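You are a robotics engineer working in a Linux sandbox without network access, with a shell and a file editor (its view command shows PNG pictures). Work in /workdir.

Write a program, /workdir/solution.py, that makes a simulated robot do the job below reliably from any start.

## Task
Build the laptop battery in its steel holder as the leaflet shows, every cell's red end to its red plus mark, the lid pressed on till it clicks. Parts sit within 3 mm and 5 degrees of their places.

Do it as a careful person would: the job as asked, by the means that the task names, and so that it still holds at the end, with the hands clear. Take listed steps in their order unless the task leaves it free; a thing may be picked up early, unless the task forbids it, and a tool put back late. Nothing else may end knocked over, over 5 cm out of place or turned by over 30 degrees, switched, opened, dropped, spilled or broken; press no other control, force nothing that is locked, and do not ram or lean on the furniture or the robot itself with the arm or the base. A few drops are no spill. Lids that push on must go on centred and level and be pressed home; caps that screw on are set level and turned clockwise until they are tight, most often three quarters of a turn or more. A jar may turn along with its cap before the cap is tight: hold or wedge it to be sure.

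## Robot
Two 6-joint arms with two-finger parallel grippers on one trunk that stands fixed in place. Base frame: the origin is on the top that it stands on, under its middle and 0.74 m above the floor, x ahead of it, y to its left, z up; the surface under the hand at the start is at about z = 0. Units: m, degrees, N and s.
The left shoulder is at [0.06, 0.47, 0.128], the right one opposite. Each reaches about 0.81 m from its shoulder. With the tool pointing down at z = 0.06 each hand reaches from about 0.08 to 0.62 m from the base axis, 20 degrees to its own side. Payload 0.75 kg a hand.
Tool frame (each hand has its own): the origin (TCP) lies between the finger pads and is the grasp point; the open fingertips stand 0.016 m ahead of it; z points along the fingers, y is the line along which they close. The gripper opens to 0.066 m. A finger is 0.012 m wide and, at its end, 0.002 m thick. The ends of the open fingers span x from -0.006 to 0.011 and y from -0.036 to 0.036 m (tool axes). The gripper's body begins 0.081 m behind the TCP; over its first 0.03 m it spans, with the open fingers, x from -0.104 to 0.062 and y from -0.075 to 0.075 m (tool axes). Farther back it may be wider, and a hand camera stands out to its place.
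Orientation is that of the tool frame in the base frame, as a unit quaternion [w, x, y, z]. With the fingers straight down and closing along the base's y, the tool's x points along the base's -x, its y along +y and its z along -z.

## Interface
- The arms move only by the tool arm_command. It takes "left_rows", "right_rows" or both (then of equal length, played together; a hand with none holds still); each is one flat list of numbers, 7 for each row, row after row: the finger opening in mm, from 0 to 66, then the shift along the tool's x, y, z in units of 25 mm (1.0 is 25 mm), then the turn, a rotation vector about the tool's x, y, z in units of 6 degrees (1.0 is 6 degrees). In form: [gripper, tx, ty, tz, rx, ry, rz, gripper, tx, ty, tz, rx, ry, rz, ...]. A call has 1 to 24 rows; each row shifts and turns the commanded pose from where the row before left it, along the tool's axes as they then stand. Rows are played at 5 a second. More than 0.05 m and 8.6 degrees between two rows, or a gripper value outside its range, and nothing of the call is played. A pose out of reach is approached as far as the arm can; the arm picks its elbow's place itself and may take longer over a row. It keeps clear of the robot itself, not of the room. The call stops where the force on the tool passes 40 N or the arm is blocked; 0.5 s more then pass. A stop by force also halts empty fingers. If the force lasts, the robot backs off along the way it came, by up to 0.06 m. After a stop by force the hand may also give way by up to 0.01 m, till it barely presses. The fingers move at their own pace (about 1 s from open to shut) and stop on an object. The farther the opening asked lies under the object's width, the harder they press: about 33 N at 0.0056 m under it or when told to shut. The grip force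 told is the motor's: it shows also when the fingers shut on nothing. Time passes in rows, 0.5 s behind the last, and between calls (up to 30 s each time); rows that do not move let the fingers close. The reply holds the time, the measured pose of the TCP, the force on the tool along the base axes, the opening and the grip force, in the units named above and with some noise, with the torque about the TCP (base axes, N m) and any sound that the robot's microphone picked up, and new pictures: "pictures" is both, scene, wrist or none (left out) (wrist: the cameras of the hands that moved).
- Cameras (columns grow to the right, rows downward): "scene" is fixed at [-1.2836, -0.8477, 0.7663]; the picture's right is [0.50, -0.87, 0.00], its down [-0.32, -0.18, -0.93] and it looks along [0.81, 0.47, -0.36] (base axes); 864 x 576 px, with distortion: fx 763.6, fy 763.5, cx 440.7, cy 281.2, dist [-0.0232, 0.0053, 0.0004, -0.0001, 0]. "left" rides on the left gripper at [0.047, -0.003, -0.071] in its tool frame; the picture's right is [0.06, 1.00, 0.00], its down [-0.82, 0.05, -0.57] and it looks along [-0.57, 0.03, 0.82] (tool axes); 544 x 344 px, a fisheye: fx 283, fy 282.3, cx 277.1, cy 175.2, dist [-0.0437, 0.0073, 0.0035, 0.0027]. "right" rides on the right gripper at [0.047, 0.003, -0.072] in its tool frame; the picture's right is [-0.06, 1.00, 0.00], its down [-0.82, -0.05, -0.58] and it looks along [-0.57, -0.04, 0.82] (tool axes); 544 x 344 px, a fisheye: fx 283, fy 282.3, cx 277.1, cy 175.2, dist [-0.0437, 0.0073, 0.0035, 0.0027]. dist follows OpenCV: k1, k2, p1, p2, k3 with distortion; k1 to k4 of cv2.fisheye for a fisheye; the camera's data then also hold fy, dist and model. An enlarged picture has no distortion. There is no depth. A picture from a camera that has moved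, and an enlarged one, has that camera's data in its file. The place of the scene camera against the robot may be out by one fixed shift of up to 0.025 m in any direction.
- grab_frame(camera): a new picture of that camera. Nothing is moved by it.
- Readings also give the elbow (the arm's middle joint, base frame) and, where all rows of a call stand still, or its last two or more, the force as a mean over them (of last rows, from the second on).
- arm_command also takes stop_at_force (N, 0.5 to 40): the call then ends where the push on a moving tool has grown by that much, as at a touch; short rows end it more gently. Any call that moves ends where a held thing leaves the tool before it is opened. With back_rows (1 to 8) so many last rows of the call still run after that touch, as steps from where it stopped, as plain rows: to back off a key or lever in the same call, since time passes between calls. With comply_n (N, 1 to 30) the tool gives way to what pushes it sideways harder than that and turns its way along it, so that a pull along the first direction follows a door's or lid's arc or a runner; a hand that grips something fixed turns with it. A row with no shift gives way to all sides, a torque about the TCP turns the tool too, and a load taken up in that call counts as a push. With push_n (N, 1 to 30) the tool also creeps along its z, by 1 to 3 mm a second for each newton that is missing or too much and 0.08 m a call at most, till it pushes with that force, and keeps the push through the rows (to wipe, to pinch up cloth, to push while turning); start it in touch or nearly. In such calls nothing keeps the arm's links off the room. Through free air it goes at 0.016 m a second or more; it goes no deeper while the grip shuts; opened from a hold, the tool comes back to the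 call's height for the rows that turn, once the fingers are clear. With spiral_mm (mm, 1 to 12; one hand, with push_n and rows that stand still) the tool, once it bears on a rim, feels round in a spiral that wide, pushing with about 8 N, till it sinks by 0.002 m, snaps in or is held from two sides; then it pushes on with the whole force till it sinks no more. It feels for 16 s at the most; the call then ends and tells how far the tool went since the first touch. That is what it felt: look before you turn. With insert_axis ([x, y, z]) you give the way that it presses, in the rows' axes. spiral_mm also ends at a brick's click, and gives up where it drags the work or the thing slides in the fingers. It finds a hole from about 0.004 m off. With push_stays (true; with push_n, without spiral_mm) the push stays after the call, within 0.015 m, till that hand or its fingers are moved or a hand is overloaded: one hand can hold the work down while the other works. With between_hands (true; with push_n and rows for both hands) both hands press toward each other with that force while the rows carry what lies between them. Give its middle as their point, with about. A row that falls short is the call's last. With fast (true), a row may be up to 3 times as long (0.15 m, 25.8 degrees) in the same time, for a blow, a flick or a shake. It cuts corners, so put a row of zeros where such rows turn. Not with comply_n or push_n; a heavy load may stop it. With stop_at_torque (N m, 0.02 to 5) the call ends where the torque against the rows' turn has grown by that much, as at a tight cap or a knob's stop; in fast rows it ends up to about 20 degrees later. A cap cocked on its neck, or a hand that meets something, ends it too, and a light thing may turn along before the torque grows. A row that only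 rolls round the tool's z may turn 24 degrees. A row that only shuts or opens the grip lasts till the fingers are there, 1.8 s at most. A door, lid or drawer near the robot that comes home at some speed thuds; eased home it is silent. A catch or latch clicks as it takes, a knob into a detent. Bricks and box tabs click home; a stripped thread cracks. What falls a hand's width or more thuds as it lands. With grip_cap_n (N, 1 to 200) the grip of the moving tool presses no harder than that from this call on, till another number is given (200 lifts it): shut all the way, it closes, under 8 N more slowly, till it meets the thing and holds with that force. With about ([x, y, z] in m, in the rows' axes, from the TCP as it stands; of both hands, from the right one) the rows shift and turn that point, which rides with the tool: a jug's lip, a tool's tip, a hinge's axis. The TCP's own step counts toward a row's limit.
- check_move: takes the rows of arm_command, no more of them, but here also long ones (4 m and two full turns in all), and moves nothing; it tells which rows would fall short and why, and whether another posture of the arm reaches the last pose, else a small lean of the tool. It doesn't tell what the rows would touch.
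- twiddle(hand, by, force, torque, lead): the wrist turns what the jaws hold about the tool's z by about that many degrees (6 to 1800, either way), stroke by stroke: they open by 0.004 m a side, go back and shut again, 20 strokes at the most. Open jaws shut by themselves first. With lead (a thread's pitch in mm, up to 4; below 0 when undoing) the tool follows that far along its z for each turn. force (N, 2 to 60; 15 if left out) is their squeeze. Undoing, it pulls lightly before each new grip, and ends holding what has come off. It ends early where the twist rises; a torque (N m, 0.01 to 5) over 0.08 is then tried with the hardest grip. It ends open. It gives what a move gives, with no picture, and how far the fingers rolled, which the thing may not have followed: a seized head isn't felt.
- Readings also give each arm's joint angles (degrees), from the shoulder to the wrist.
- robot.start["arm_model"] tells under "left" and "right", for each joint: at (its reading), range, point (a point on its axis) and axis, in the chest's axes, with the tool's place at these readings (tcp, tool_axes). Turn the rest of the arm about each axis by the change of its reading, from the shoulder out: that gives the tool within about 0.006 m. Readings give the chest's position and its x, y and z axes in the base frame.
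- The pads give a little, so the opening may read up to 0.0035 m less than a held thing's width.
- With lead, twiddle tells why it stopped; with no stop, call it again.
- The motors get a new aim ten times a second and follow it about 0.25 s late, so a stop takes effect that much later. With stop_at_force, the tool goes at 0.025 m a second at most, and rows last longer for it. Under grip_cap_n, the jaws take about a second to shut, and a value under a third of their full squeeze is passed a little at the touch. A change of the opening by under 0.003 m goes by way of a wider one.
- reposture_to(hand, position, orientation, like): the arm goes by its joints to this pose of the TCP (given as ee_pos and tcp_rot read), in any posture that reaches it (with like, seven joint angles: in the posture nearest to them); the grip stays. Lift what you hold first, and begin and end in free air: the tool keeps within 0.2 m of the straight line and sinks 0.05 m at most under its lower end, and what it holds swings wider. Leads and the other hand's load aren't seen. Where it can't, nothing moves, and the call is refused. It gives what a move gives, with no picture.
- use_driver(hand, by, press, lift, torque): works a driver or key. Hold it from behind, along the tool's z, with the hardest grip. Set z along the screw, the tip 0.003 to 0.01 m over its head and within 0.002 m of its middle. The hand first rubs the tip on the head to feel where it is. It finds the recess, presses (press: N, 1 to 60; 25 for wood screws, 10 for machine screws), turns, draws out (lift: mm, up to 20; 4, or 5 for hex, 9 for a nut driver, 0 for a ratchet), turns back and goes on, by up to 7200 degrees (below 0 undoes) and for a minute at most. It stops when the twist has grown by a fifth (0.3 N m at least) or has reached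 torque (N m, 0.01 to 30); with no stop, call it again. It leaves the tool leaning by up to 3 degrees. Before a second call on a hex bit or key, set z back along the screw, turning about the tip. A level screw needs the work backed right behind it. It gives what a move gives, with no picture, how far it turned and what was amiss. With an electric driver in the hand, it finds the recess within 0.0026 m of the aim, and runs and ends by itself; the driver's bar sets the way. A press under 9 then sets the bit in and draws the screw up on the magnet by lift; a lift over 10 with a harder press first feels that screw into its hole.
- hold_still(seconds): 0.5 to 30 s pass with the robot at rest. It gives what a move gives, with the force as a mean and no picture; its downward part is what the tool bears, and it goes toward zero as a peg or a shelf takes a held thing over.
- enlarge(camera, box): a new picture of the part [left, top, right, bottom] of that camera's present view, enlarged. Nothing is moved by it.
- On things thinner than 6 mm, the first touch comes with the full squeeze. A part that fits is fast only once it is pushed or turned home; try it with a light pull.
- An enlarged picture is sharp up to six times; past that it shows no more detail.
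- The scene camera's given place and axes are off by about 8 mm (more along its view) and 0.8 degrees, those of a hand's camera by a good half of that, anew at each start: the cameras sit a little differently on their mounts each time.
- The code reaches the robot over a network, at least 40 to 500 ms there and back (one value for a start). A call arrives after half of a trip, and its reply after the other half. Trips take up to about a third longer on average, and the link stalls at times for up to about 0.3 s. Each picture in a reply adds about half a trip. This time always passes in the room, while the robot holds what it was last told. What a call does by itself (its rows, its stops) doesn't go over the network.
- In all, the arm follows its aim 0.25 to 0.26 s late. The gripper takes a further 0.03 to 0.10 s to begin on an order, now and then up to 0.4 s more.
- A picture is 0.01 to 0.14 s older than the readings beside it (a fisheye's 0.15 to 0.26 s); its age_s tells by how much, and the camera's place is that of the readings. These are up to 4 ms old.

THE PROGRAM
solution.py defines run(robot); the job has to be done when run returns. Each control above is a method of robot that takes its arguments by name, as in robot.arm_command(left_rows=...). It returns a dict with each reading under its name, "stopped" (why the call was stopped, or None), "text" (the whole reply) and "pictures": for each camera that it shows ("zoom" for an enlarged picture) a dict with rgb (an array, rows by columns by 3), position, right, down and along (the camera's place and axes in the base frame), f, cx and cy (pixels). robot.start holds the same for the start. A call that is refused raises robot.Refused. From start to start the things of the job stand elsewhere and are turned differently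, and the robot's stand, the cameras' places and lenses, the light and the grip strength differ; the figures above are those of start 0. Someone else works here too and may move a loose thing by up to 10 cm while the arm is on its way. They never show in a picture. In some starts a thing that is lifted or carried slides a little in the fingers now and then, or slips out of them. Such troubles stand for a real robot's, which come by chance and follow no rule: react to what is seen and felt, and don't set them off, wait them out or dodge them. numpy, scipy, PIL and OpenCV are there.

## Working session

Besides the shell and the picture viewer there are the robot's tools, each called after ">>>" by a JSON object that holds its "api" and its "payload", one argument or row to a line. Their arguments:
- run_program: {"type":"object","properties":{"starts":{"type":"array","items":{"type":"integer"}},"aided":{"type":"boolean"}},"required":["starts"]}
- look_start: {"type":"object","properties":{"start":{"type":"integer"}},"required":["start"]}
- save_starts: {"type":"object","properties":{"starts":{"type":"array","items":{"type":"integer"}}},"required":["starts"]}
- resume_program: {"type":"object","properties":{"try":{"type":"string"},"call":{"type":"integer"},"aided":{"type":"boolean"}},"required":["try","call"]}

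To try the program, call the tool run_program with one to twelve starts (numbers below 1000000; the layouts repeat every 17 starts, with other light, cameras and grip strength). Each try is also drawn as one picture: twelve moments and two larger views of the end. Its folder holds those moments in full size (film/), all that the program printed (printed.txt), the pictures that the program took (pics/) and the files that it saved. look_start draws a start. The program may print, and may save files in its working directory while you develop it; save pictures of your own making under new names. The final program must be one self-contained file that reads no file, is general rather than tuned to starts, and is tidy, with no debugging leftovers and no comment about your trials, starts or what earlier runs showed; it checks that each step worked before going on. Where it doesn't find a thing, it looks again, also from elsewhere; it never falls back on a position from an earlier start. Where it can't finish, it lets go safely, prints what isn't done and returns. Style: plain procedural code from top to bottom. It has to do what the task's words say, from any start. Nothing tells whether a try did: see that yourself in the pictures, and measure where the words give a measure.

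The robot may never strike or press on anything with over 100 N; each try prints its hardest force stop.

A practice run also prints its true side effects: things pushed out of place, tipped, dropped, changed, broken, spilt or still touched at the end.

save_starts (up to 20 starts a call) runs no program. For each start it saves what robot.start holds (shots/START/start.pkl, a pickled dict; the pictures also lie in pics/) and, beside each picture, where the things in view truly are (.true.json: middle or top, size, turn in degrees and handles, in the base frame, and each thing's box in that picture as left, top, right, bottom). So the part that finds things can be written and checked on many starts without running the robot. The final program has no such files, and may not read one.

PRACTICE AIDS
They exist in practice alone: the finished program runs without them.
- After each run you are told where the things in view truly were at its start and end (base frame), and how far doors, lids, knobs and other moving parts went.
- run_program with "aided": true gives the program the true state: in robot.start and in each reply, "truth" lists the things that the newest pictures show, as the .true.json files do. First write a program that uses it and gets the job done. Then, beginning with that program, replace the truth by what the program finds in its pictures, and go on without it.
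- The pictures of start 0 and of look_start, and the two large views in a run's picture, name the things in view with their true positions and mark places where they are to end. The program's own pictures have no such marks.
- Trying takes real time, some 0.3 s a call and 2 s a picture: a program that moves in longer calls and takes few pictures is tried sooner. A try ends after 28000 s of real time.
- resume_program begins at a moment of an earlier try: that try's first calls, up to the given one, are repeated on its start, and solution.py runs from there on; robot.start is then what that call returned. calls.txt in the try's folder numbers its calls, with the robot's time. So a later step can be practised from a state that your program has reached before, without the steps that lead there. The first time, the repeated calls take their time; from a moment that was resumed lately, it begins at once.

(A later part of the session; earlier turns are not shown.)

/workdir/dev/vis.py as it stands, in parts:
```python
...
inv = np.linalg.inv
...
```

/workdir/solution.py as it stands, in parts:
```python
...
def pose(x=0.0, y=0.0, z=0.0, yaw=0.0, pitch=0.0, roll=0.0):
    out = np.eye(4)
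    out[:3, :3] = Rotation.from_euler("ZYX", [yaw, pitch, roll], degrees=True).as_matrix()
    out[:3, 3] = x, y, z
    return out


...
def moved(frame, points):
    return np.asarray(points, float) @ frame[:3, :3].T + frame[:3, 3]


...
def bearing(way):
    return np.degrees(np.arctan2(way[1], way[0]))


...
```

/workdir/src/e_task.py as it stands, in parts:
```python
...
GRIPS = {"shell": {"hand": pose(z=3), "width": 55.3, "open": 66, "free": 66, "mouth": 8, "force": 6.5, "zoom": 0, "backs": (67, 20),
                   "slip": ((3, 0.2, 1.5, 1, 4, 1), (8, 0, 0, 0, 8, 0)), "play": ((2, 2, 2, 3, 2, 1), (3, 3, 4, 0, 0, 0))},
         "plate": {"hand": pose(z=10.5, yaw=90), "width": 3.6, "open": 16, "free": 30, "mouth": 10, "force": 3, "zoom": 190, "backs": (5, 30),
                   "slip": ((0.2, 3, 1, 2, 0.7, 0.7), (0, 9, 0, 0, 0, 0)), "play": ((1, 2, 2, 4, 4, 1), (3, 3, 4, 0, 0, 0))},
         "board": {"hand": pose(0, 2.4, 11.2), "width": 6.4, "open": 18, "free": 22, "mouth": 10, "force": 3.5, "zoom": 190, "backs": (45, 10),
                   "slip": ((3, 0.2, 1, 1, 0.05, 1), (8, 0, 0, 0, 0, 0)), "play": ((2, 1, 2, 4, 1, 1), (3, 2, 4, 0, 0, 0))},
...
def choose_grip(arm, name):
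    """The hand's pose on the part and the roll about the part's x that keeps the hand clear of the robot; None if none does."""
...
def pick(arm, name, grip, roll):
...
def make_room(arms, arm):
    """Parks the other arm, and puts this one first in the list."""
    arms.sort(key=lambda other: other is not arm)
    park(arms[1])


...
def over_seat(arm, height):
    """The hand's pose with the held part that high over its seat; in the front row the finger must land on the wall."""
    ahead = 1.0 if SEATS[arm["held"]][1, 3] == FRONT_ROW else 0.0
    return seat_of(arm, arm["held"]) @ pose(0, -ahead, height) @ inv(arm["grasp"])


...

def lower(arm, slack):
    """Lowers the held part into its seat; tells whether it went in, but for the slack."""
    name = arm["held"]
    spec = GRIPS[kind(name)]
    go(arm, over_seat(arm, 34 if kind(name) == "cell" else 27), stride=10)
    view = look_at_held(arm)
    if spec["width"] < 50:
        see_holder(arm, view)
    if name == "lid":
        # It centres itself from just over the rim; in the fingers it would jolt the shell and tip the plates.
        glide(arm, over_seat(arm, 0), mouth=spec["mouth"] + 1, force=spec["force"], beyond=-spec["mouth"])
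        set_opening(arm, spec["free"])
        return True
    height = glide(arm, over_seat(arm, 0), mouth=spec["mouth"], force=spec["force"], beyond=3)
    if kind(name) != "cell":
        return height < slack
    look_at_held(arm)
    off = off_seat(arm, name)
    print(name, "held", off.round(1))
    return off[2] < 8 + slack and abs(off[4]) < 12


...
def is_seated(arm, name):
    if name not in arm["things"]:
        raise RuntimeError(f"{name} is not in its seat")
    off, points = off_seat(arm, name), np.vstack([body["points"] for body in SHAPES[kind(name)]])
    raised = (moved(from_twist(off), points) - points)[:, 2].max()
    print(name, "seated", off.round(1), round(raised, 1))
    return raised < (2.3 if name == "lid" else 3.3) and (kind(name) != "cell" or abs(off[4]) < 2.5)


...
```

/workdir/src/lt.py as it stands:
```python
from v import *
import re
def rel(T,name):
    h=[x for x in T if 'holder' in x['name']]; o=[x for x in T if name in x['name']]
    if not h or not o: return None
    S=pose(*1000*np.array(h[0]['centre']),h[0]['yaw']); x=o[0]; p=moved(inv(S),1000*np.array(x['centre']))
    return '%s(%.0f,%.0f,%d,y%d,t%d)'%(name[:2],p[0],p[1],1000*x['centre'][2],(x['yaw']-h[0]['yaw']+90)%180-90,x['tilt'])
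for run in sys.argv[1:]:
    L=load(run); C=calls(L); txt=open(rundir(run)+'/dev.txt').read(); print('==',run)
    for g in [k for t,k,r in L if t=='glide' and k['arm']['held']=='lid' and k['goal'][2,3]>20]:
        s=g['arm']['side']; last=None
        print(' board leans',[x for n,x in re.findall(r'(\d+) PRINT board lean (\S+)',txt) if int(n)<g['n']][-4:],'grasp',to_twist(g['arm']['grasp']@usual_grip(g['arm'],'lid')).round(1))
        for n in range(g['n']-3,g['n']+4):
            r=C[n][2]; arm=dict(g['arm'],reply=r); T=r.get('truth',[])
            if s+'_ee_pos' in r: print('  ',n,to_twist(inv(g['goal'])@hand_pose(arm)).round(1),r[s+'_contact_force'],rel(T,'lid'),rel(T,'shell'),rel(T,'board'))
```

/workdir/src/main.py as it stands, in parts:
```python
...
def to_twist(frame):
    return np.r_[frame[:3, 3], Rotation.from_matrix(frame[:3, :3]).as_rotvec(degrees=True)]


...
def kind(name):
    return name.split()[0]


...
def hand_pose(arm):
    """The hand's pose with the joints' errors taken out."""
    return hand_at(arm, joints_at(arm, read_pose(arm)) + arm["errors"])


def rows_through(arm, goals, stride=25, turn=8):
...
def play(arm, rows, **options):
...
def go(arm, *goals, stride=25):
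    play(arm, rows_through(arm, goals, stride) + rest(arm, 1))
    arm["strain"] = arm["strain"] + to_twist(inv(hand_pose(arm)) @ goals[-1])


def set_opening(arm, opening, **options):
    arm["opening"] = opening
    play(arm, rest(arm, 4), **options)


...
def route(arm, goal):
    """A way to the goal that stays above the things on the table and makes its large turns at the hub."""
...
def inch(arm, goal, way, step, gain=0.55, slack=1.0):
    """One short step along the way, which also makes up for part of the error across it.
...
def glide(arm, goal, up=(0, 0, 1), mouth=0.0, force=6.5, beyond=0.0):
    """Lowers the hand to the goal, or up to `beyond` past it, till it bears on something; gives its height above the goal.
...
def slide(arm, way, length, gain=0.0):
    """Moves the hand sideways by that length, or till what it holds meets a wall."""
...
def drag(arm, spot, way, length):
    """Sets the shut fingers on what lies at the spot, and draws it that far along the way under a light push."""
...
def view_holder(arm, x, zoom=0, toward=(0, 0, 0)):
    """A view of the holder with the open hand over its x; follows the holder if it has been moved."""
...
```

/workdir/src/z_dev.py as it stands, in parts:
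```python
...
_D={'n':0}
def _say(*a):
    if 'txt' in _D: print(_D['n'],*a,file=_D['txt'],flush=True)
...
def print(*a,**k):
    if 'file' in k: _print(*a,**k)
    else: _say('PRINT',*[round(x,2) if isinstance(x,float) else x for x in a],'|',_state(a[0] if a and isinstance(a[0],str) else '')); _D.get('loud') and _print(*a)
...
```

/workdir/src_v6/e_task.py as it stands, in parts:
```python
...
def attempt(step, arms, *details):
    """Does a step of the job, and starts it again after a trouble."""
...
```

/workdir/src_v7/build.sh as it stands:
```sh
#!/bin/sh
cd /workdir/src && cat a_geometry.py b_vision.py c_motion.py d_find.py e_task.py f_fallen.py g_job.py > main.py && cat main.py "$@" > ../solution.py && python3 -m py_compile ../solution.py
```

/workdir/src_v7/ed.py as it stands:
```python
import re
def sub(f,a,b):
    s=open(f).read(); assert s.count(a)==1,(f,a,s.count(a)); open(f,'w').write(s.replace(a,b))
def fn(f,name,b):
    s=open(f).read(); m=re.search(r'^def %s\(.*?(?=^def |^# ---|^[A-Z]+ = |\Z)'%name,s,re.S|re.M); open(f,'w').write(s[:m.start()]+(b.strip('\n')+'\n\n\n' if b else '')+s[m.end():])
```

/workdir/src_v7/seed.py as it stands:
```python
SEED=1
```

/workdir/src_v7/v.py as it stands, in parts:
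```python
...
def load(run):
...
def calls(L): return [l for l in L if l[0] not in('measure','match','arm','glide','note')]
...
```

```bash
cd /workdir/src; grep "TRIAL\|Error\|File" ../runs/042_start57/dev.txt | sed 's/TRIAL //; s/  */ /g' | cut -c1-170
```

```text
53 B 30 h=3.7 [ 0.5 -0.2 5.6] [0, 0, 1] [-0.0, -1.0] | [0, 0, 4] [(30, 1)] | [0, 0, 4] [(29, 0)] [-0.0, -1.0] True
80 reset ([0, 0, 5], [(77, 0)], [-0.0, -1.0])
211 C 187 h=2.5 [ 0.1 -0.5 2.9] [0, 0, 0] [-0.0, -1.0] | [0, 0, 0] [(30, 1)] | [0, 0, 0] [(29, 0)] [-0.0, -1.0] False
237 reset ([0, 0, 5], [(76, 1)], [-0.0, -1.0])
371 B 347 h=1.9 [ 1.2 -0.4 5.5] [0, 0, 0] [-0.0, -1.0] | [0, 0, 7] [(30, 0)] | [0, 0, 7] [(29, 0)] [-1.0, -1.0] True
399 reset ([0, 0, 7], [(77, 0)], [-1.0, -1.0])
533 C 510 h=2.1 [-0.3 -1.2 2.3] [0, 0, 0] [-1.0, -1.0] | [0, 0, 1] [(29, 0)] | [0, 0, 2] [(29, 0)] [-0.0, -1.0] True
595 B 563 h=1.9 [-0.1 -0.9 5.4] [0, 0, 2] [-0.0, -1.0] | [0, 0, 4] [(30, 1)] | [0, 0, 4] [(29, 0)] [-0.0, -1.0] False
622 reset ([0, 0, 7], [(77, 0)], [-0.0, -1.0])
756 C 734 h=2.6 [ 0.3 -0.5 0.2] [0, 0, 0] [-0.0, -1.0] | [0, 0, 4] [(30, 1)] | [0, 0, 4] [(29, 0)] [-0.0, -1.0] False
783 reset ([0, 0, 4], [(76, 1)], [-0.0, -1.0])
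921 B 897 h=1.9 [0.9 0.5 3.6] [0, 0, 1] [-0.0, -1.0] | [0, 0, 6] [(29, 0)] | [0, 0, 7] [(29, 0)] [-0.0, -1.0] False
948 reset ([0, 0, 7], [(75, 1)], [-0.0, -1.0])
1081 C 1057 h=2.9 [ 0.1 -1.2 -0.5] [0, 0, 0] [-0.0, -1.0] | [0, 0, 7] [(30, 1)] | [0, 0, 7] [(29, 0)] [-0.0, -1.0] False
1108 reset ([0, 0, 7], [(76, 1)], [-0.0, -1.0])
1319 B 1295 h=2.3 [-0.6 -1. 3.9] [0, 0, 0] [-0.0, -1.0] | [0, 0, 6] [(30, 1)] | [0, 0, 7] [(29, 0)] [-0.0, -1.0] True
1343 reset ([0, 0, 7], [(79, 1)], [-0.0, -1.0])
1476 C 1452 h=2.9 [-0.7 -2.8 -0.2] [0, 0, 0] [-0.0, -1.0] | [0, 0, 3] [(30, 0)] | [0, 0, 3] [(29, 0)] [-0.0, -1.0] True
1504 reset ([0, 0, 4], [(77, 1)], [-0.0, -1.0])
1643 B 1619 h=1.7 [ 0.6 -1.7 5.7] [0, 0, 0] [-0.0, -1.0] | [0, 0, 6] [(29, 0)] | [0, 0, 6] [(29, 0)] [-0.0, -1.0] False
1687 trouble the holder is not where it was seen
1708 trouble the holder is not where it was seen
```

```bash
cd /workdir/src; cat > lt2.py <<'EOF'
import sys; A=sys.argv[1:]; sys.argv[1:]=[]
from lt import *
L=load(A[0]); C=calls(L)
for a in A[1:]:
    g=[k for t,k,r in L if t=='glide' and k['n']<int(a)][-1]; s=g['arm']['side']; print('==',a)
    for n in range(g['n0'],g['n']+1):
        r=C[n][2]; arm=dict(g['arm'],reply=r); T=r.get('truth',[])
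        print('  ',n,to_twist(inv(g['goal'])@hand_pose(arm))[:3].round(1),r[s+'_contact_force'],rel(T,'lid'),rel(T,'shell'),rel(T,'board'),str(r.get('heard',''))[:10])
EOF
python3 -W ignore lt2.py 42:57 371 756 921 1081 1319 | sed 's/  */ /g'; grep -i "snap\|click" ../runs/042_start57/dev.txt | cut -c1-100; sed -n '/^1643/,/^1675/p' ../runs/042_start57/dev.txt | grep -v measure | cut -c1-130
```

```text
== 371
 360 [0. 0.4 8.5] [0.9, 0.3, 0.1] li(-1,-1,36,y0,t1) sh(-0,-1,18,y0,t0) bo(-0,21,23,y0,t0) 
 361 [-0.1 0.6 6.4] [-0.4, -0.5, 0.4] li(-0,-2,34,y0,t1) sh(-0,-1,18,y0,t0) bo(-0,21,23,y0,t0) 
 362 [-0.5 0.7 4.5] [0.3, 0.0, 0.7] li(-0,-2,32,y0,t0) sh(-0,-1,18,y0,t0) bo(-0,21,23,y0,t0) 
 363 [0.1 0.3 3.1] [-0.5, -0.1, 0.6] li(-1,-1,31,y0,t1) sh(-1,-1,18,y0,t0) bo(-0,21,22,y0,t7) 
 364 [-0.2 0.3 2.2] [0.5, -0.6, 2.9] li(-0,-1,30,y0,t1) sh(-1,-1,18,y0,t0) bo(-0,21,22,y0,t7) 
 365 [0. 0.2 2. ] [1.2, -0.4, 5.5] li(-1,-1,30,y0,t0) sh(-1,-1,18,y0,t0) bo(-0,21,22,y0,t7) 
== 756
 747 [-0.7 0.1 6.4] [0.2, -2.0, -0.1] li(2,-2,34,y0,t1) sh(-0,-1,18,y0,t0) bo(1,21,23,y0,t0) 
 748 [0.1 0.1 4.8] [-0.4, -1.2, 1.2] li(1,-2,33,y0,t1) sh(-0,-1,18,y0,t0) bo(1,21,22,y0,t0) 
 749 [-0. 0.3 3.9] [-0.1, -1.6, 0.0] li(1,-2,32,y0,t1) sh(-0,-1,18,y0,t0) bo(1,21,22,y0,t0) 
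 750 [ 0.4 -0.2 2.6] [0.3, -0.5, 0.2] li(-0,-1,30,y0,t1) sh(-0,-1,18,y0,t0) bo(1,21,22,y0,t4) 
== 921
 911 [-0.7 0.5 7.3] [-0.4, -1.5, 0.2] li(2,-1,35,y0,t0) sh(-0,-1,18,y0,t0) bo(1,21,22,y0,t2) 
 912 [-0.8 0.6 6.3] [0.6, -1.5, 0.1] li(2,-1,34,y0,t0) sh(-0,-1,18,y0,t0) bo(1,21,22,y0,t2) 
 913 [ 1. -0.2 3.8] [-0.3, -1.4, -0.4] li(-0,-1,31,y0,t0) sh(-0,-1,18,y0,t0) bo(1,21,22,y0,t7) 
 914 [ 1. -0.1 3. ] [-0.2, 0.1, 0.4] li(-0,-1,31,y0,t0) sh(-0,-1,18,y0,t0) bo(1,21,22,y0,t7) 
 915 [ 1.1 -0.3 1.8] [0.9, 0.5, 3.6] li(-0,-1,29,y0,t0) sh(-0,-1,18,y0,t0) bo(1,21,22,y0,t6) 
== 1081
 1071 [-1.2 -0.4 8. ] [-0.3, -2.7, 0.8] li(2,-1,36,y0,t1) sh(-0,-1,18,y0,t0) bo(1,21,22,y0,t0) 
 1072 [-1. -0.4 8. ] [0.8, -2.5, 0.8] li(2,-1,35,y0,t1) sh(-0,-1,18,y0,t0) bo(1,21,22,y0,t0) 
 1073 [-1. -0.2 6.9] [-0.1, -1.3, 0.0] li(2,-1,34,y0,t1) sh(-0,-1,18,y0,t0) bo(1,21,22,y0,t0) 
 1074 [-0.3 -0.4 3.9] [-0.5, -2.1, -0.2] li(1,-1,31,y0,t1) sh(-0,-1,18,y0,t0) bo(1,21,22,y0,t7) 
 1075 [ 0. -0.4 2.9] [0.1, -1.2, -0.5] li(1,-1,30,y0,t1) sh(-0,-1,18,y0,t0) bo(1,21,22,y0,t7) 
== 1319
 1308 [-1.1 0.3 7.2] [0.4, 0.9, 1.2] li(2,-1,35,y0,t1) sh(-0,-1,18,y0,t0) bo(1,21,23,y0,t0) 
 1309 [-1.1 0.5 6.3] [0.6, -1.2, -0.4] li(2,-1,34,y0,t0) sh(-0,-1,18,y0,t0) bo(1,21,23,y0,t0) 
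 1310 [-0.6 0.4 5. ] [-1.2, -1.8, 0.9] li(2,-1,33,y0,t1) sh(-0,-1,18,y0,t0) bo(1,21,22,y0,t0) 
 1311 [-0.2 0.3 3.3] [-0.3, -0.4, -0.6] li(1,-1,31,y0,t1) sh(-0,-1,18,y0,t0) bo(1,21,22,y0,t7) 
 1312 [-0. 0.1 2.5] [-0.5, -1.0, 0.9] li(1,-1,30,y1,t1) sh(-0,-1,18,y0,t0) bo(1,21,22,y0,t7) 
 1313 [0.3 0.2 2.3] [-0.6, -1.0, 3.9] li(-0,-1,30,y1,t1) sh(-0,-1,18,y0,t0) bo(1,21,22,y0,t6) 
1638 TEXT None heard: snap
1643 PRINT lid seated [ 1.  -0.3  1.7 -1.2  0.3 -0.1] 2.9 | (1,-1,z29,t0)
1643 TRIAL B 1619 h=1.7 [ 0.6 -1.7  5.7] [0, 0, 0] [-0.0, -1.0] | [0, 0, 6] [(29, 0)] | [0, 0, 6] [(29, 0)] [-0.0, -1.0] False
1643 == pick lid right roll 0 d=497 t= 3741.6
1662 glide 15 steps h=0.3 [-0.4  0.4  0.3  0.4  0.  -0. ] [-1.2 -2.7  0.7]
1664 opening (0,) 58.9 5.4
1665 opening (0,) 58.1 29.1
1671 match ('blue', 'yellow') [(0.33, 122, 25, -87)] 0.7s
1673 match ('blue', 'yellow') [(0.69, 122, 25, -87)] 0.6s
```

```bash
cd /workdir/src; ls -l --time-style=full-iso ../runs/042_start57/ ../solution.py | cut -c30-; cat > lt3.py <<'EOF'
import sys; A=sys.argv[1:]; sys.argv[1:]=[]
from lt import *
def get(T,w):
    o=[x for x in T if w in x['name']]; return o[0] if o else None
for d in sorted(sum([glob.glob('../runs/0%s_*'%a) for a in A],[])):
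    run='%d:%s'%(int(d[8:11]),d.split('start')[1]); L=load(run); C=calls(L); first=1
    for g in [k for t,k,r in L if t=='glide' and k['arm']['held']=='lid' and k['goal'][2,3]>18]:
        s=g['arm']['side']; es=[]
        S=pose(*1000*np.array(get(C[g['n0']][2]['truth'],'shell')['centre']),bearing((g['arm']['things']['holder']@g['arm']['shell'])[:,0]))
        H=lambda n:hand_pose(dict(g['arm'],reply=C[n][2]))
        for n in range(g['n0']+1,g['n']+1):
            T=C[n][2]['truth']; es.append(1000*np.array(get(T,'lid')['centre'])-H(n)[:3,3])
        p=moved(inv(S),H(g['n'])[:3,3]+np.mean(es[-9:],0))
        tl=[get(C[n][2]['truth'],'board')['tilt'] for n in (g['n0'],g['n'],g['n']+4)]
        print(run,p.round(1)+(0,0,18),to_twist(inv(g['goal'])@H(g['n']))[[0,1,5]].round(1),rel(C[g['n']][2]['truth'],'lid')[-7:],rel(C[g['n']][2]['truth'],'shell')[:-8],tl,rel(C[g['n']+4][2]['truth'],'lid'))
EOF
python3 -W ignore lt3.py 26 32 41 | sed 's/  */ /g'
```

```text
77 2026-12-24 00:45:20.179057565 +0000 ../solution.py



8990 1970-01-01 00:00:00.000000000 +0000 calls.txt
7982 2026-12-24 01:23:51.752060734 +0000 dev.txt
4096 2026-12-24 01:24:54.476057917 +0000 film
7041 1970-01-01 00:00:00.000000000 +0000 film.png
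5449 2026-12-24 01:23:51.748060734 +0000 log.pkl
0480 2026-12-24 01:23:51.113756536 +0000 pics
   0 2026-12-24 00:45:43.213448862 +0000 printed.txt
5577 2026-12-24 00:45:42.843750807 +0000 solution.py
26:17 [ 1.6 -1.1 32.9] [ 0.1 0.9 -0. ] ,y0,t1) sh(1,-0,1 [1, 1, 2] li(3,-1,32,y0,t1)
26:18 [-1.1 0.7 35.3] [ 0.6 -0.2 -0. ] ,y1,t1) sh(0,0,1 [3, 3, 3] li(2,1,33,y0,t0)
26:19 [ 1.4 1.2 35.1] [-1.6 -0.3 -0.1] ,y0,t1) sh(-1,-1,1 [2, 2, 2] li(-1,-0,35,y0,t1)
26:21 [ 1. -0.9 34.8] [-0.5 0.9 0.4] ,y0,t1) sh(-0,-1,1 [2, 2, 3] li(3,-2,35,y0,t1)
26:28 [ 0.2 -0.2 34.6] [ 0.6 0. -0. ] ,y0,t1) sh(-1,-0,1 [2, 2, 2] li(1,-2,33,y0,t1)
32:35 [ 0.8 0.7 35.8] [ 0. -0.3 -0.1] ,y0,t1) sh(0,0,1 [0, 0, 0] li(0,0,29,y1,t0)
32:36 [ 0.5 -0.5 34.5] [-0.5 0.7 0. ] ,y0,t1) sh(0,-1,1 [0, 0, 0] li(0,-0,33,y0,t1)
32:37 [ 0.4 -1. 35.1] [-0. 0.5 -0.2] ,y0,t0) sh(0,1,1 [0, 0, 0] li(2,-0,34,y0,t0)
32:39 [ 0.4 -0.7 34.6] [-0. 0.2 -0.1] ,y0,t1) sh(0,0,1 [1, 1, 1] li(2,-1,34,y0,t1)
32:40 [-0.9 -0.1 36.2] [0.5 0.1 0.1] ,y0,t0) sh(-0,-1,1 [1, 1, 1] li(-0,-1,29,y0,t0)
32:43 [ 0.1 0.2 35.3] [ 0.1 -0.5 -0.2] ,y0,t1) sh(0,0,1 [1, 1, 1] li(1,-0,34,y0,t1)
32:45 [ 1.3 0.3 35.6] [-0.5 -0.5 0.1] ,y0,t1) sh(-1,-0,1 [1, 1, 1] li(1,0,34,y0,t1)
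41:38 [-0.2 0.5 34.2] [-0.2 -0. 0.1] ,y0,t1) sh(1,-0,1 [0, 0, 0] li(0,0,29,y0,t0)
41:41 [ 1. -1.2 35. ] [-0.5 1.6 0.1] ,y0,t0) sh(-0,-1,1 [0, 0, 7] li(-1,-1,29,y0,t0)
41:42 [ 3.3 -0.9 34.3] [ 0.8 0.3 -0. ] ,y1,t1) sh(-1,-1,1 [0, 0, 0] li(2,-1,32,y1,t2)
41:42 [ 0.4 -0.2 35.6] [-0.5 0.4 -0.1] ,y0,t1) sh(0,-1,1 [1, 1, 1] li(0,-1,29,y1,t0)
41:44 [-0.1 0. 36. ] [ 0.3 0.1 -0.1] ,y0,t0) sh(0,1,1 [0, 0, 0] li(0,1,29,y0,t0)
41:52 [ 0.7 0.8 35. ] [-0.3 -0. -0.3] ,y0,t0) sh(0,0,1 [0, 0, 0] li(0,0,29,y0,t0)
41:52 [ 0.8 0. 35. ] [ 0.1 0.3 -0.1] ,y0,t1) sh(-0,1,1 [1, 1, 1] li(1,1,29,y0,t0)
41:53 [ 0.1 0. 33.9] [ 0.2 -0.3 -0.1] ,y0,t0) sh(-1,-1,1 [0, 0, 0] li(-1,-1,29,y0,t0)
41:54 [ 1.6 0.5 35.4] [-0.8 0.2 0.1] ,y0,t0) sh(-1,-1,1 [1, 1, 1] li(-1,-1,29,y0,t0)
41:55 [-0.9 0. 36.1] [0.3 0.4 0.2] ,y0,t0) sh(1,-0,1 [0, 0, 0] li(0,0,29,y0,t0)
41:56 [ 0.3 -1.1 36. ] [ 0. 0.4 -0.2] ,y0,t1) sh(0,0,1 [1, 1, 1] li(0,0,29,y0,t0)
41:57 [ 1.6 1.1 31.9] [-0.9 -0.7 0.2] ,y1,t1) sh(-0,-1,1 [1, 1, 7] li(-0,-1,29,y1,t0)
41:58 [ 0.8 -0.6 33.2] [0.1 0.6 0.1] ,y0,t0) sh(-1,-1,1 [1, 1, 1] li(-1,-1,29,y0,t0)
```

```bash
cd /workdir/src; sed -n '/^def lower/,/^def open_f/p' ../runs/032_start35/solution.py | sed -n 8,22p; grep -n -A22 "^def settle\|^def wiggle\|^def lower_lid\|^def land" ../runs/032_start35/solution.py | head -40; cat > lt4.py <<'EOF'
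import sys; A=sys.argv[1:]; sys.argv[1:]=[]
from lt import *
for run in A:
    L=load(run); C=calls(L); g=[k for t,k,r in L if t=='glide' and k['arm']['held']=='lid' and k['goal'][2,3]>18][0]; out=[]
    for n in range(g['n'],g['n']+45):
        T=C[n][2].get('truth',[]); x=str(rel(T,'lid'))[2:]+str(rel(T,'board'))[-3:-1]
        if not out or x!=out[-1]: out.append(x)
        if ',29,' in x: break
    print(run,n-g['n'],' '.join(out[-6:]))
EOF
python3 -W ignore lt4.py 32:36 32:37 32:39 32:43 32:45 26:17 26:18 26:19 26:21 26:28
```

```text
        see_holder(arm, view)
    if name == "lid":
        # It centres itself from just over the rim; in the fingers it would jolt the shell and tip the plates.
        glide(arm, over_seat(arm, spec["mouth"] + 1), force=spec["force"])
        look_at_held(arm)
        line_up(arm, over_seat(arm, spec["mouth"]), 218)
        set_opening(arm, spec["free"])
        return True
    height = glide(arm, over_seat(arm, 0), mouth=spec["mouth"], force=spec["force"], beyond=3)
    if kind(name) != "cell":
        return height < slack
    look_at_held(arm)
    off = off_seat(arm, name)
    print(name, "held", off.round(1))
    return off[2] < 8 + slack and abs(off[4]) < 12
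32:36 44 (0,-1,32,y0,t1)t1 (1,-1,32,y0,t1)t1 (1,-2,32,y0,t1)t1 (1,-2,33,y0,t1)t1 (2,-2,34,y0,t2)t1 (2,-1,30,y0,t1)t1
32:37 10 (1,-0,34,y0,t0)t0 (2,-0,34,y0,t0)t0 (2,-0,35,y0,t0)t0 (1,-0,36,y0,t0)t0 (1,-0,37,y0,t0)t0 (0,1,29,y0,t0)t0
32:39 10 (1,-1,34,y0,t1)t1 (2,-1,34,y0,t1)t1 (2,-1,33,y0,t1)t1 (1,-1,34,y0,t1)t1 (-1,0,29,y0,t0)t1
32:43 8 (0,0,35,y0,t1)t1 (0,0,34,y0,t1)t1 (1,-0,34,y0,t1)t1 (1,-0,33,y0,t1)t1 (0,0,29,y0,t0)t1
32:45 12 (1,0,35,y0,t1)t1 (1,0,34,y0,t1)t1 (1,-1,34,y0,t1)t1 (1,-1,34,y0,t1)t2 (0,-1,35,y0,t1)t2 (-1,-0,29,y0,t0)t2
26:17 44 (3,-1,36,y0,t1)t4 (0,1,36,y0,t1)t4 (1,1,34,y0,t1)t4 (2,0,33,y0,t1)t4 (2,-1,31,y0,t1)t4 (3,-1,31,y0,t1)t4
26:18 10 (2,1,33,y0,t0)t3 (1,1,34,y0,t0)t3 (-0,1,34,y0,t0)t3 (-1,1,36,y0,t0)t3 (1,0,33,y1,t0)t3 (0,0,29,y0,t0)t3
26:19 6 (1,0,35,y0,t1)t2 (1,0,34,y0,t1)t2 (0,-0,34,y0,t1)t2 (-1,-0,35,y0,t1)t2 (-2,-0,35,y0,t1)t2 (0,-1,29,y0,t0)t3
26:21 10 (3,-2,35,y0,t1)t3 (2,-2,35,y0,t1)t3 (1,-1,35,y0,t1)t3 (-0,-1,36,y0,t1)t3 (2,-2,34,y0,t1)t3 (-0,-1,29,y0,t0)t4
26:28 5 (-1,-0,35,y0,t1)t2 (-1,-0,34,y0,t1)t2 (0,-1,34,y0,t1)t2 (1,-2,33,y0,t1)t2 (-1,-0,29,y0,t0)t7
```

```bash
cd /workdir/src; grep "lid seated" ../runs/04[12]*/dev.txt | sed 's/.*start//; s/.dev.txt:[0-9]* PRINT lid seated//; s/  */ /g' | paste - - | cut -c1-150
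```

```text
38 [-0.6 -0.2 1.4 0.2 0.4 -0. ] 2.2 | (0,0,z29,t0)	38 [-0.7 -0.1 0.3 0. 0.4 -0. ] 1.1 | (0,0,z28,t0)
41 [-1.7 -0.3 1.3 0.3 0.1 0.2] 1.6 | (-1,-1,z29,t0)	41 [-0.7 -0.4 0.2 0.6 0.1 0.1] 0.6 | (-0,-1,z28,t0)
42 [ 0.1 -0.1 3.9 -1. 1.9 0.4] 8.0 | (2,-1,z32,t2)	42 [-0.7 0.3 1.4 -0.4 -0.1 0.1] 1.7 | (0,-1,z29,t0)
42 [-0.6 -0.1 0.2 -0.5 -0. 0.1] 0.5 | (-1,-1,z28,t0)	44 [-0.6 0.1 1.7 0.1 0.1 0.1] 1.9 | (0,1,z29,t0)
44 [-0.2 -0.5 0.4 0.2 0.1 0.1] 0.8 | (1,-0,z28,t0)	52 [-0.6 -0.6 2. 0.3 0.1 -0.1] 2.3 | (0,0,z29,t0)
52 [-0.6 0. 1. 0.6 0.2 0.1] 1.6 | (1,1,z29,t0)	52 [-0.6 -0.2 -0.2 0.7 0.3 -0.2] 0.7 | (-0,1,z28,t0)
53 [-0.9 -0.6 1.5 0.3 0. -0.1] 1.7 | (-1,-1,z29,t0)	53 [-0.8 -0.2 0.2 0.3 0.1 -0.1] 0.6 | (-1,-0,z28,t0)
54 [-1. -0.2 1.4 -0. 0.1 0.1] 1.6 | (-1,-1,z29,t0)	54 [-0.1 -0.5 0.1 0.1 0.1 -0. ] 0.4 | (-0,-1,z28,t0)
55 [-0.2 -0.1 1.1 0.1 0.3 0.2] 1.8 | (0,0,z29,t0)	55 [ 0.2 -0.3 0. 0.2 0.3 0.1] 0.7 | (1,-0,z28,t0)
56 [-1.1 0. 1.2 -0.7 0.1 -0.1] 1.8 | (0,0,z29,t0)	56 [-0.3 -0.1 -0. -0.7 0.1 -0.1] 0.5 | (1,-0,z28,t0)
57 [ 0.1 -0.6 1.4 -0.7 0.2 0. ] 2.2 | (-0,-1,z29,t0)	57 [-0.2 -0.7 0.4 -1. 0.2 0. ] 1.2 | (-0,-1,z28,t0)
58 [-1.3 -0.2 1.1 0.4 0.2 -0. ] 1.6 | (-1,-1,z29,t0)	58 [ 0.4 -0.5 0.1 0.2 0.2 -0.1] 0.6 | (-0,-1,z28,t0)
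57 [-0.1 -0.5 1.4 -0.8 0.2 -0.1] 2.2 | (-0,-1,z29,t0)	57 [ 0.1 0.1 1.6 -1. 0.2 -0.1] 2.4 | (-0,-1,z29,t0)
57 [-0.4 -0.5 1.4 -0.6 0.1 -0.1] 2.0 | (-1,-1,z29,t0)	57 [ 0.5 -0.4 1.5 -0.5 0.2 0.1] 2.1 | (-0,-1,z29,t0)
57 [ 1.1 -0.3 1.6 -0.9 0.2 0. ] 2.5 | (-0,-1,z29,t0)	57 [ 0.5 -0.5 1.7 -1.1 0.2 0.1] 2.7 | (-0,-1,z29,t0)
57 [ 2.3 0.2 1.4 -0.2 0.4 -0.1] 2.3 | (-0,-1,z29,t0)	57 [ 0.5 0.1 1.8 -1.4 0.3 0. ] 3.2 | (-0,-1,z29,t0)
57 [ 0. 0.2 1.5 -0.9 0.2 -0. ] 2.2 | (-0,-1,z29,t0)	57 [ 0. 0.3 1.5 -0.9 0.1 -0. ] 2.2 | (1,-1,z29,t0)
57 [ 1. -0.3 1.7 -1.2 0.3 -0.1] 2.9 | (1,-1,z29,t0)	
```

```bash
cd /workdir/src; python3 - <<'EOF'
from ed import *
sub('e_task.py','''        # It centres itself from just over the rim; in the fingers it would jolt the shell and tip the plates.
        glide(arm, over_seat(arm, 0), mouth=spec["mouth"] + 1, force=spec["force"], beyond=-spec["mouth"])
        set_opening(arm, spec["free"])
        return True
''','''        return set_lid_on(arm, slack / 5)
''')
sub('e_task.py','''def lower(arm, slack):''','''def set_lid_on(arm, slack):
    """Lets the lid go just over the rim if it is centred but for the slack; held any longer, it would jolt the parts inside."""
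    goal, down = over_seat(arm, 0), np.array([0, 0, -1.0])
    for _ in range(3):
        glide(arm, goal, mouth=11, force=3, beyond=-11.5)
        for _ in range(16):
            x, y, height, _, _, yaw = to_twist(inv(goal) @ hand_pose(arm))
            if height < 9.7 and max(abs(x), abs(y) + abs(yaw)) < slack:
                print("lid", "release", round(x, 1), round(y, 1), round(yaw, 2), round(height, 1))
                set_opening(arm, GRIPS["lid"]["free"])
                return True
            if height < 8:
                break
            inch(arm, goal, down, 0.6, slack=0.6)
        slide(arm, -down, 5, 0.55)
    return False


def lower(arm, slack):''')
sub('e_task.py','''raised < (2.3 if name == "lid" else 3.3) and (kind(name) != "cell" or abs(off[4]) < 2.5)''','''raised < 3.3 and abs(off[4]) < {"cell": 2.5, "lid": 0.6}.get(kind(name), 90)''')
EOF
cat > e16.py <<'EOF'
_D['max']=2300
def _tr():
    T=_D['truth']; g=lambda w:[x for x in T if w in x['name']]
    return [x['tilt'] for x in g('plate')+g('board')],[(round(1000*x['centre'][2]),x['tilt']) for x in g('lid')]
def _drop(arm,name,rng):
    u=rng.random(); goals=route(arm,over_seat(arm,48))
    rows=rows_through(arm,goals); k=rng.integers(1,len(rows))
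    play(arm,rows[:k])
    if name!='board': go(arm,pose(z=10)@hand_pose(arm)@pose(yaw=rng.normal()*20,roll=rng.choice([-25,25])))
    _say('PRINT induced drop',name,k,len(rows),hand_pose(arm)[:3,3]); set_opening(arm,24); arm['held']=None
    raise RuntimeError('induced')
_job_run=_run
def _run(robot):
    global bring, press_lid, build_in
    rng=np.random.default_rng(SEED+int(1e7*robot.start['left_ee_pos'][0])+int(robot.start['pictures']['left']['rgb'].sum())); u=rng.random()
    todo={rng.choice(['plate 1','plate 2','board'])} if u>.4 else set(); old=bring; oldp=press_lid; oldb=build_in
    def bring(arm):
        if arm['held'] in todo: todo.remove(arm['held']); _drop(arm,arm['held'],rng)
        old(arm)
    def build_in(arms,name):
        if u<.4 and not _D.get('moved'):
            _D['moved']=1; turn=pose(yaw=180*(arms[0]['things']['holder'][0,1]<0)); cs=[a['sign'] for a in arms if 'cell 1' in a['things']][0]
            for i in range(10):
                h=arms[0]['things']['holder']@turn
                if (abs(inv(h)[1,3])<100 and i%2==0) if u<.27 else h[1,3]*cs<-42: break
                push=pose(105*(-1)**i,58,0,-90) if u<.27 else pose(-135*cs,0,0,90-90*cs)
                make_room(arms,max(arms,key=lambda arm:-arm['sign']*push[0,3])); view_holder(arms[0],0); push=arms[0]['things']['holder']@turn@push
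                drag(arms[0],push[:3,3],push[:3,0],28); view_holder(arms[0],0); _say('PRINT induced push',to_twist(arms[0]['things']['holder']).round())
        return oldb(arms,name)
    def press_lid(arms):
        _say('TRIAL first',_tr())
        for i in range(6):
            if _D['n']>1750: break
            arm=arms[0]; arm['built'].remove('lid'); pick(arm,'lid',*choose_grip(arm,'lid')); old(arm)
            if max(_tr()[0])>2:
                make_room(arms,arms[1]); arms[0]['things'].pop('lid',None); (set_upright if max(_tr()[0][:2])>2 else right_board)(arms)
            b=_tr()[0]; n=_D['n']; attempt(oldb,arms,'lid'); _say('TRIAL',_D['n']-n,b,_tr())
        oldp(arms)
    _job_run(robot)
EOF
./build.sh z_dev.py seed.py e16.py
```

```text
(no output)
```

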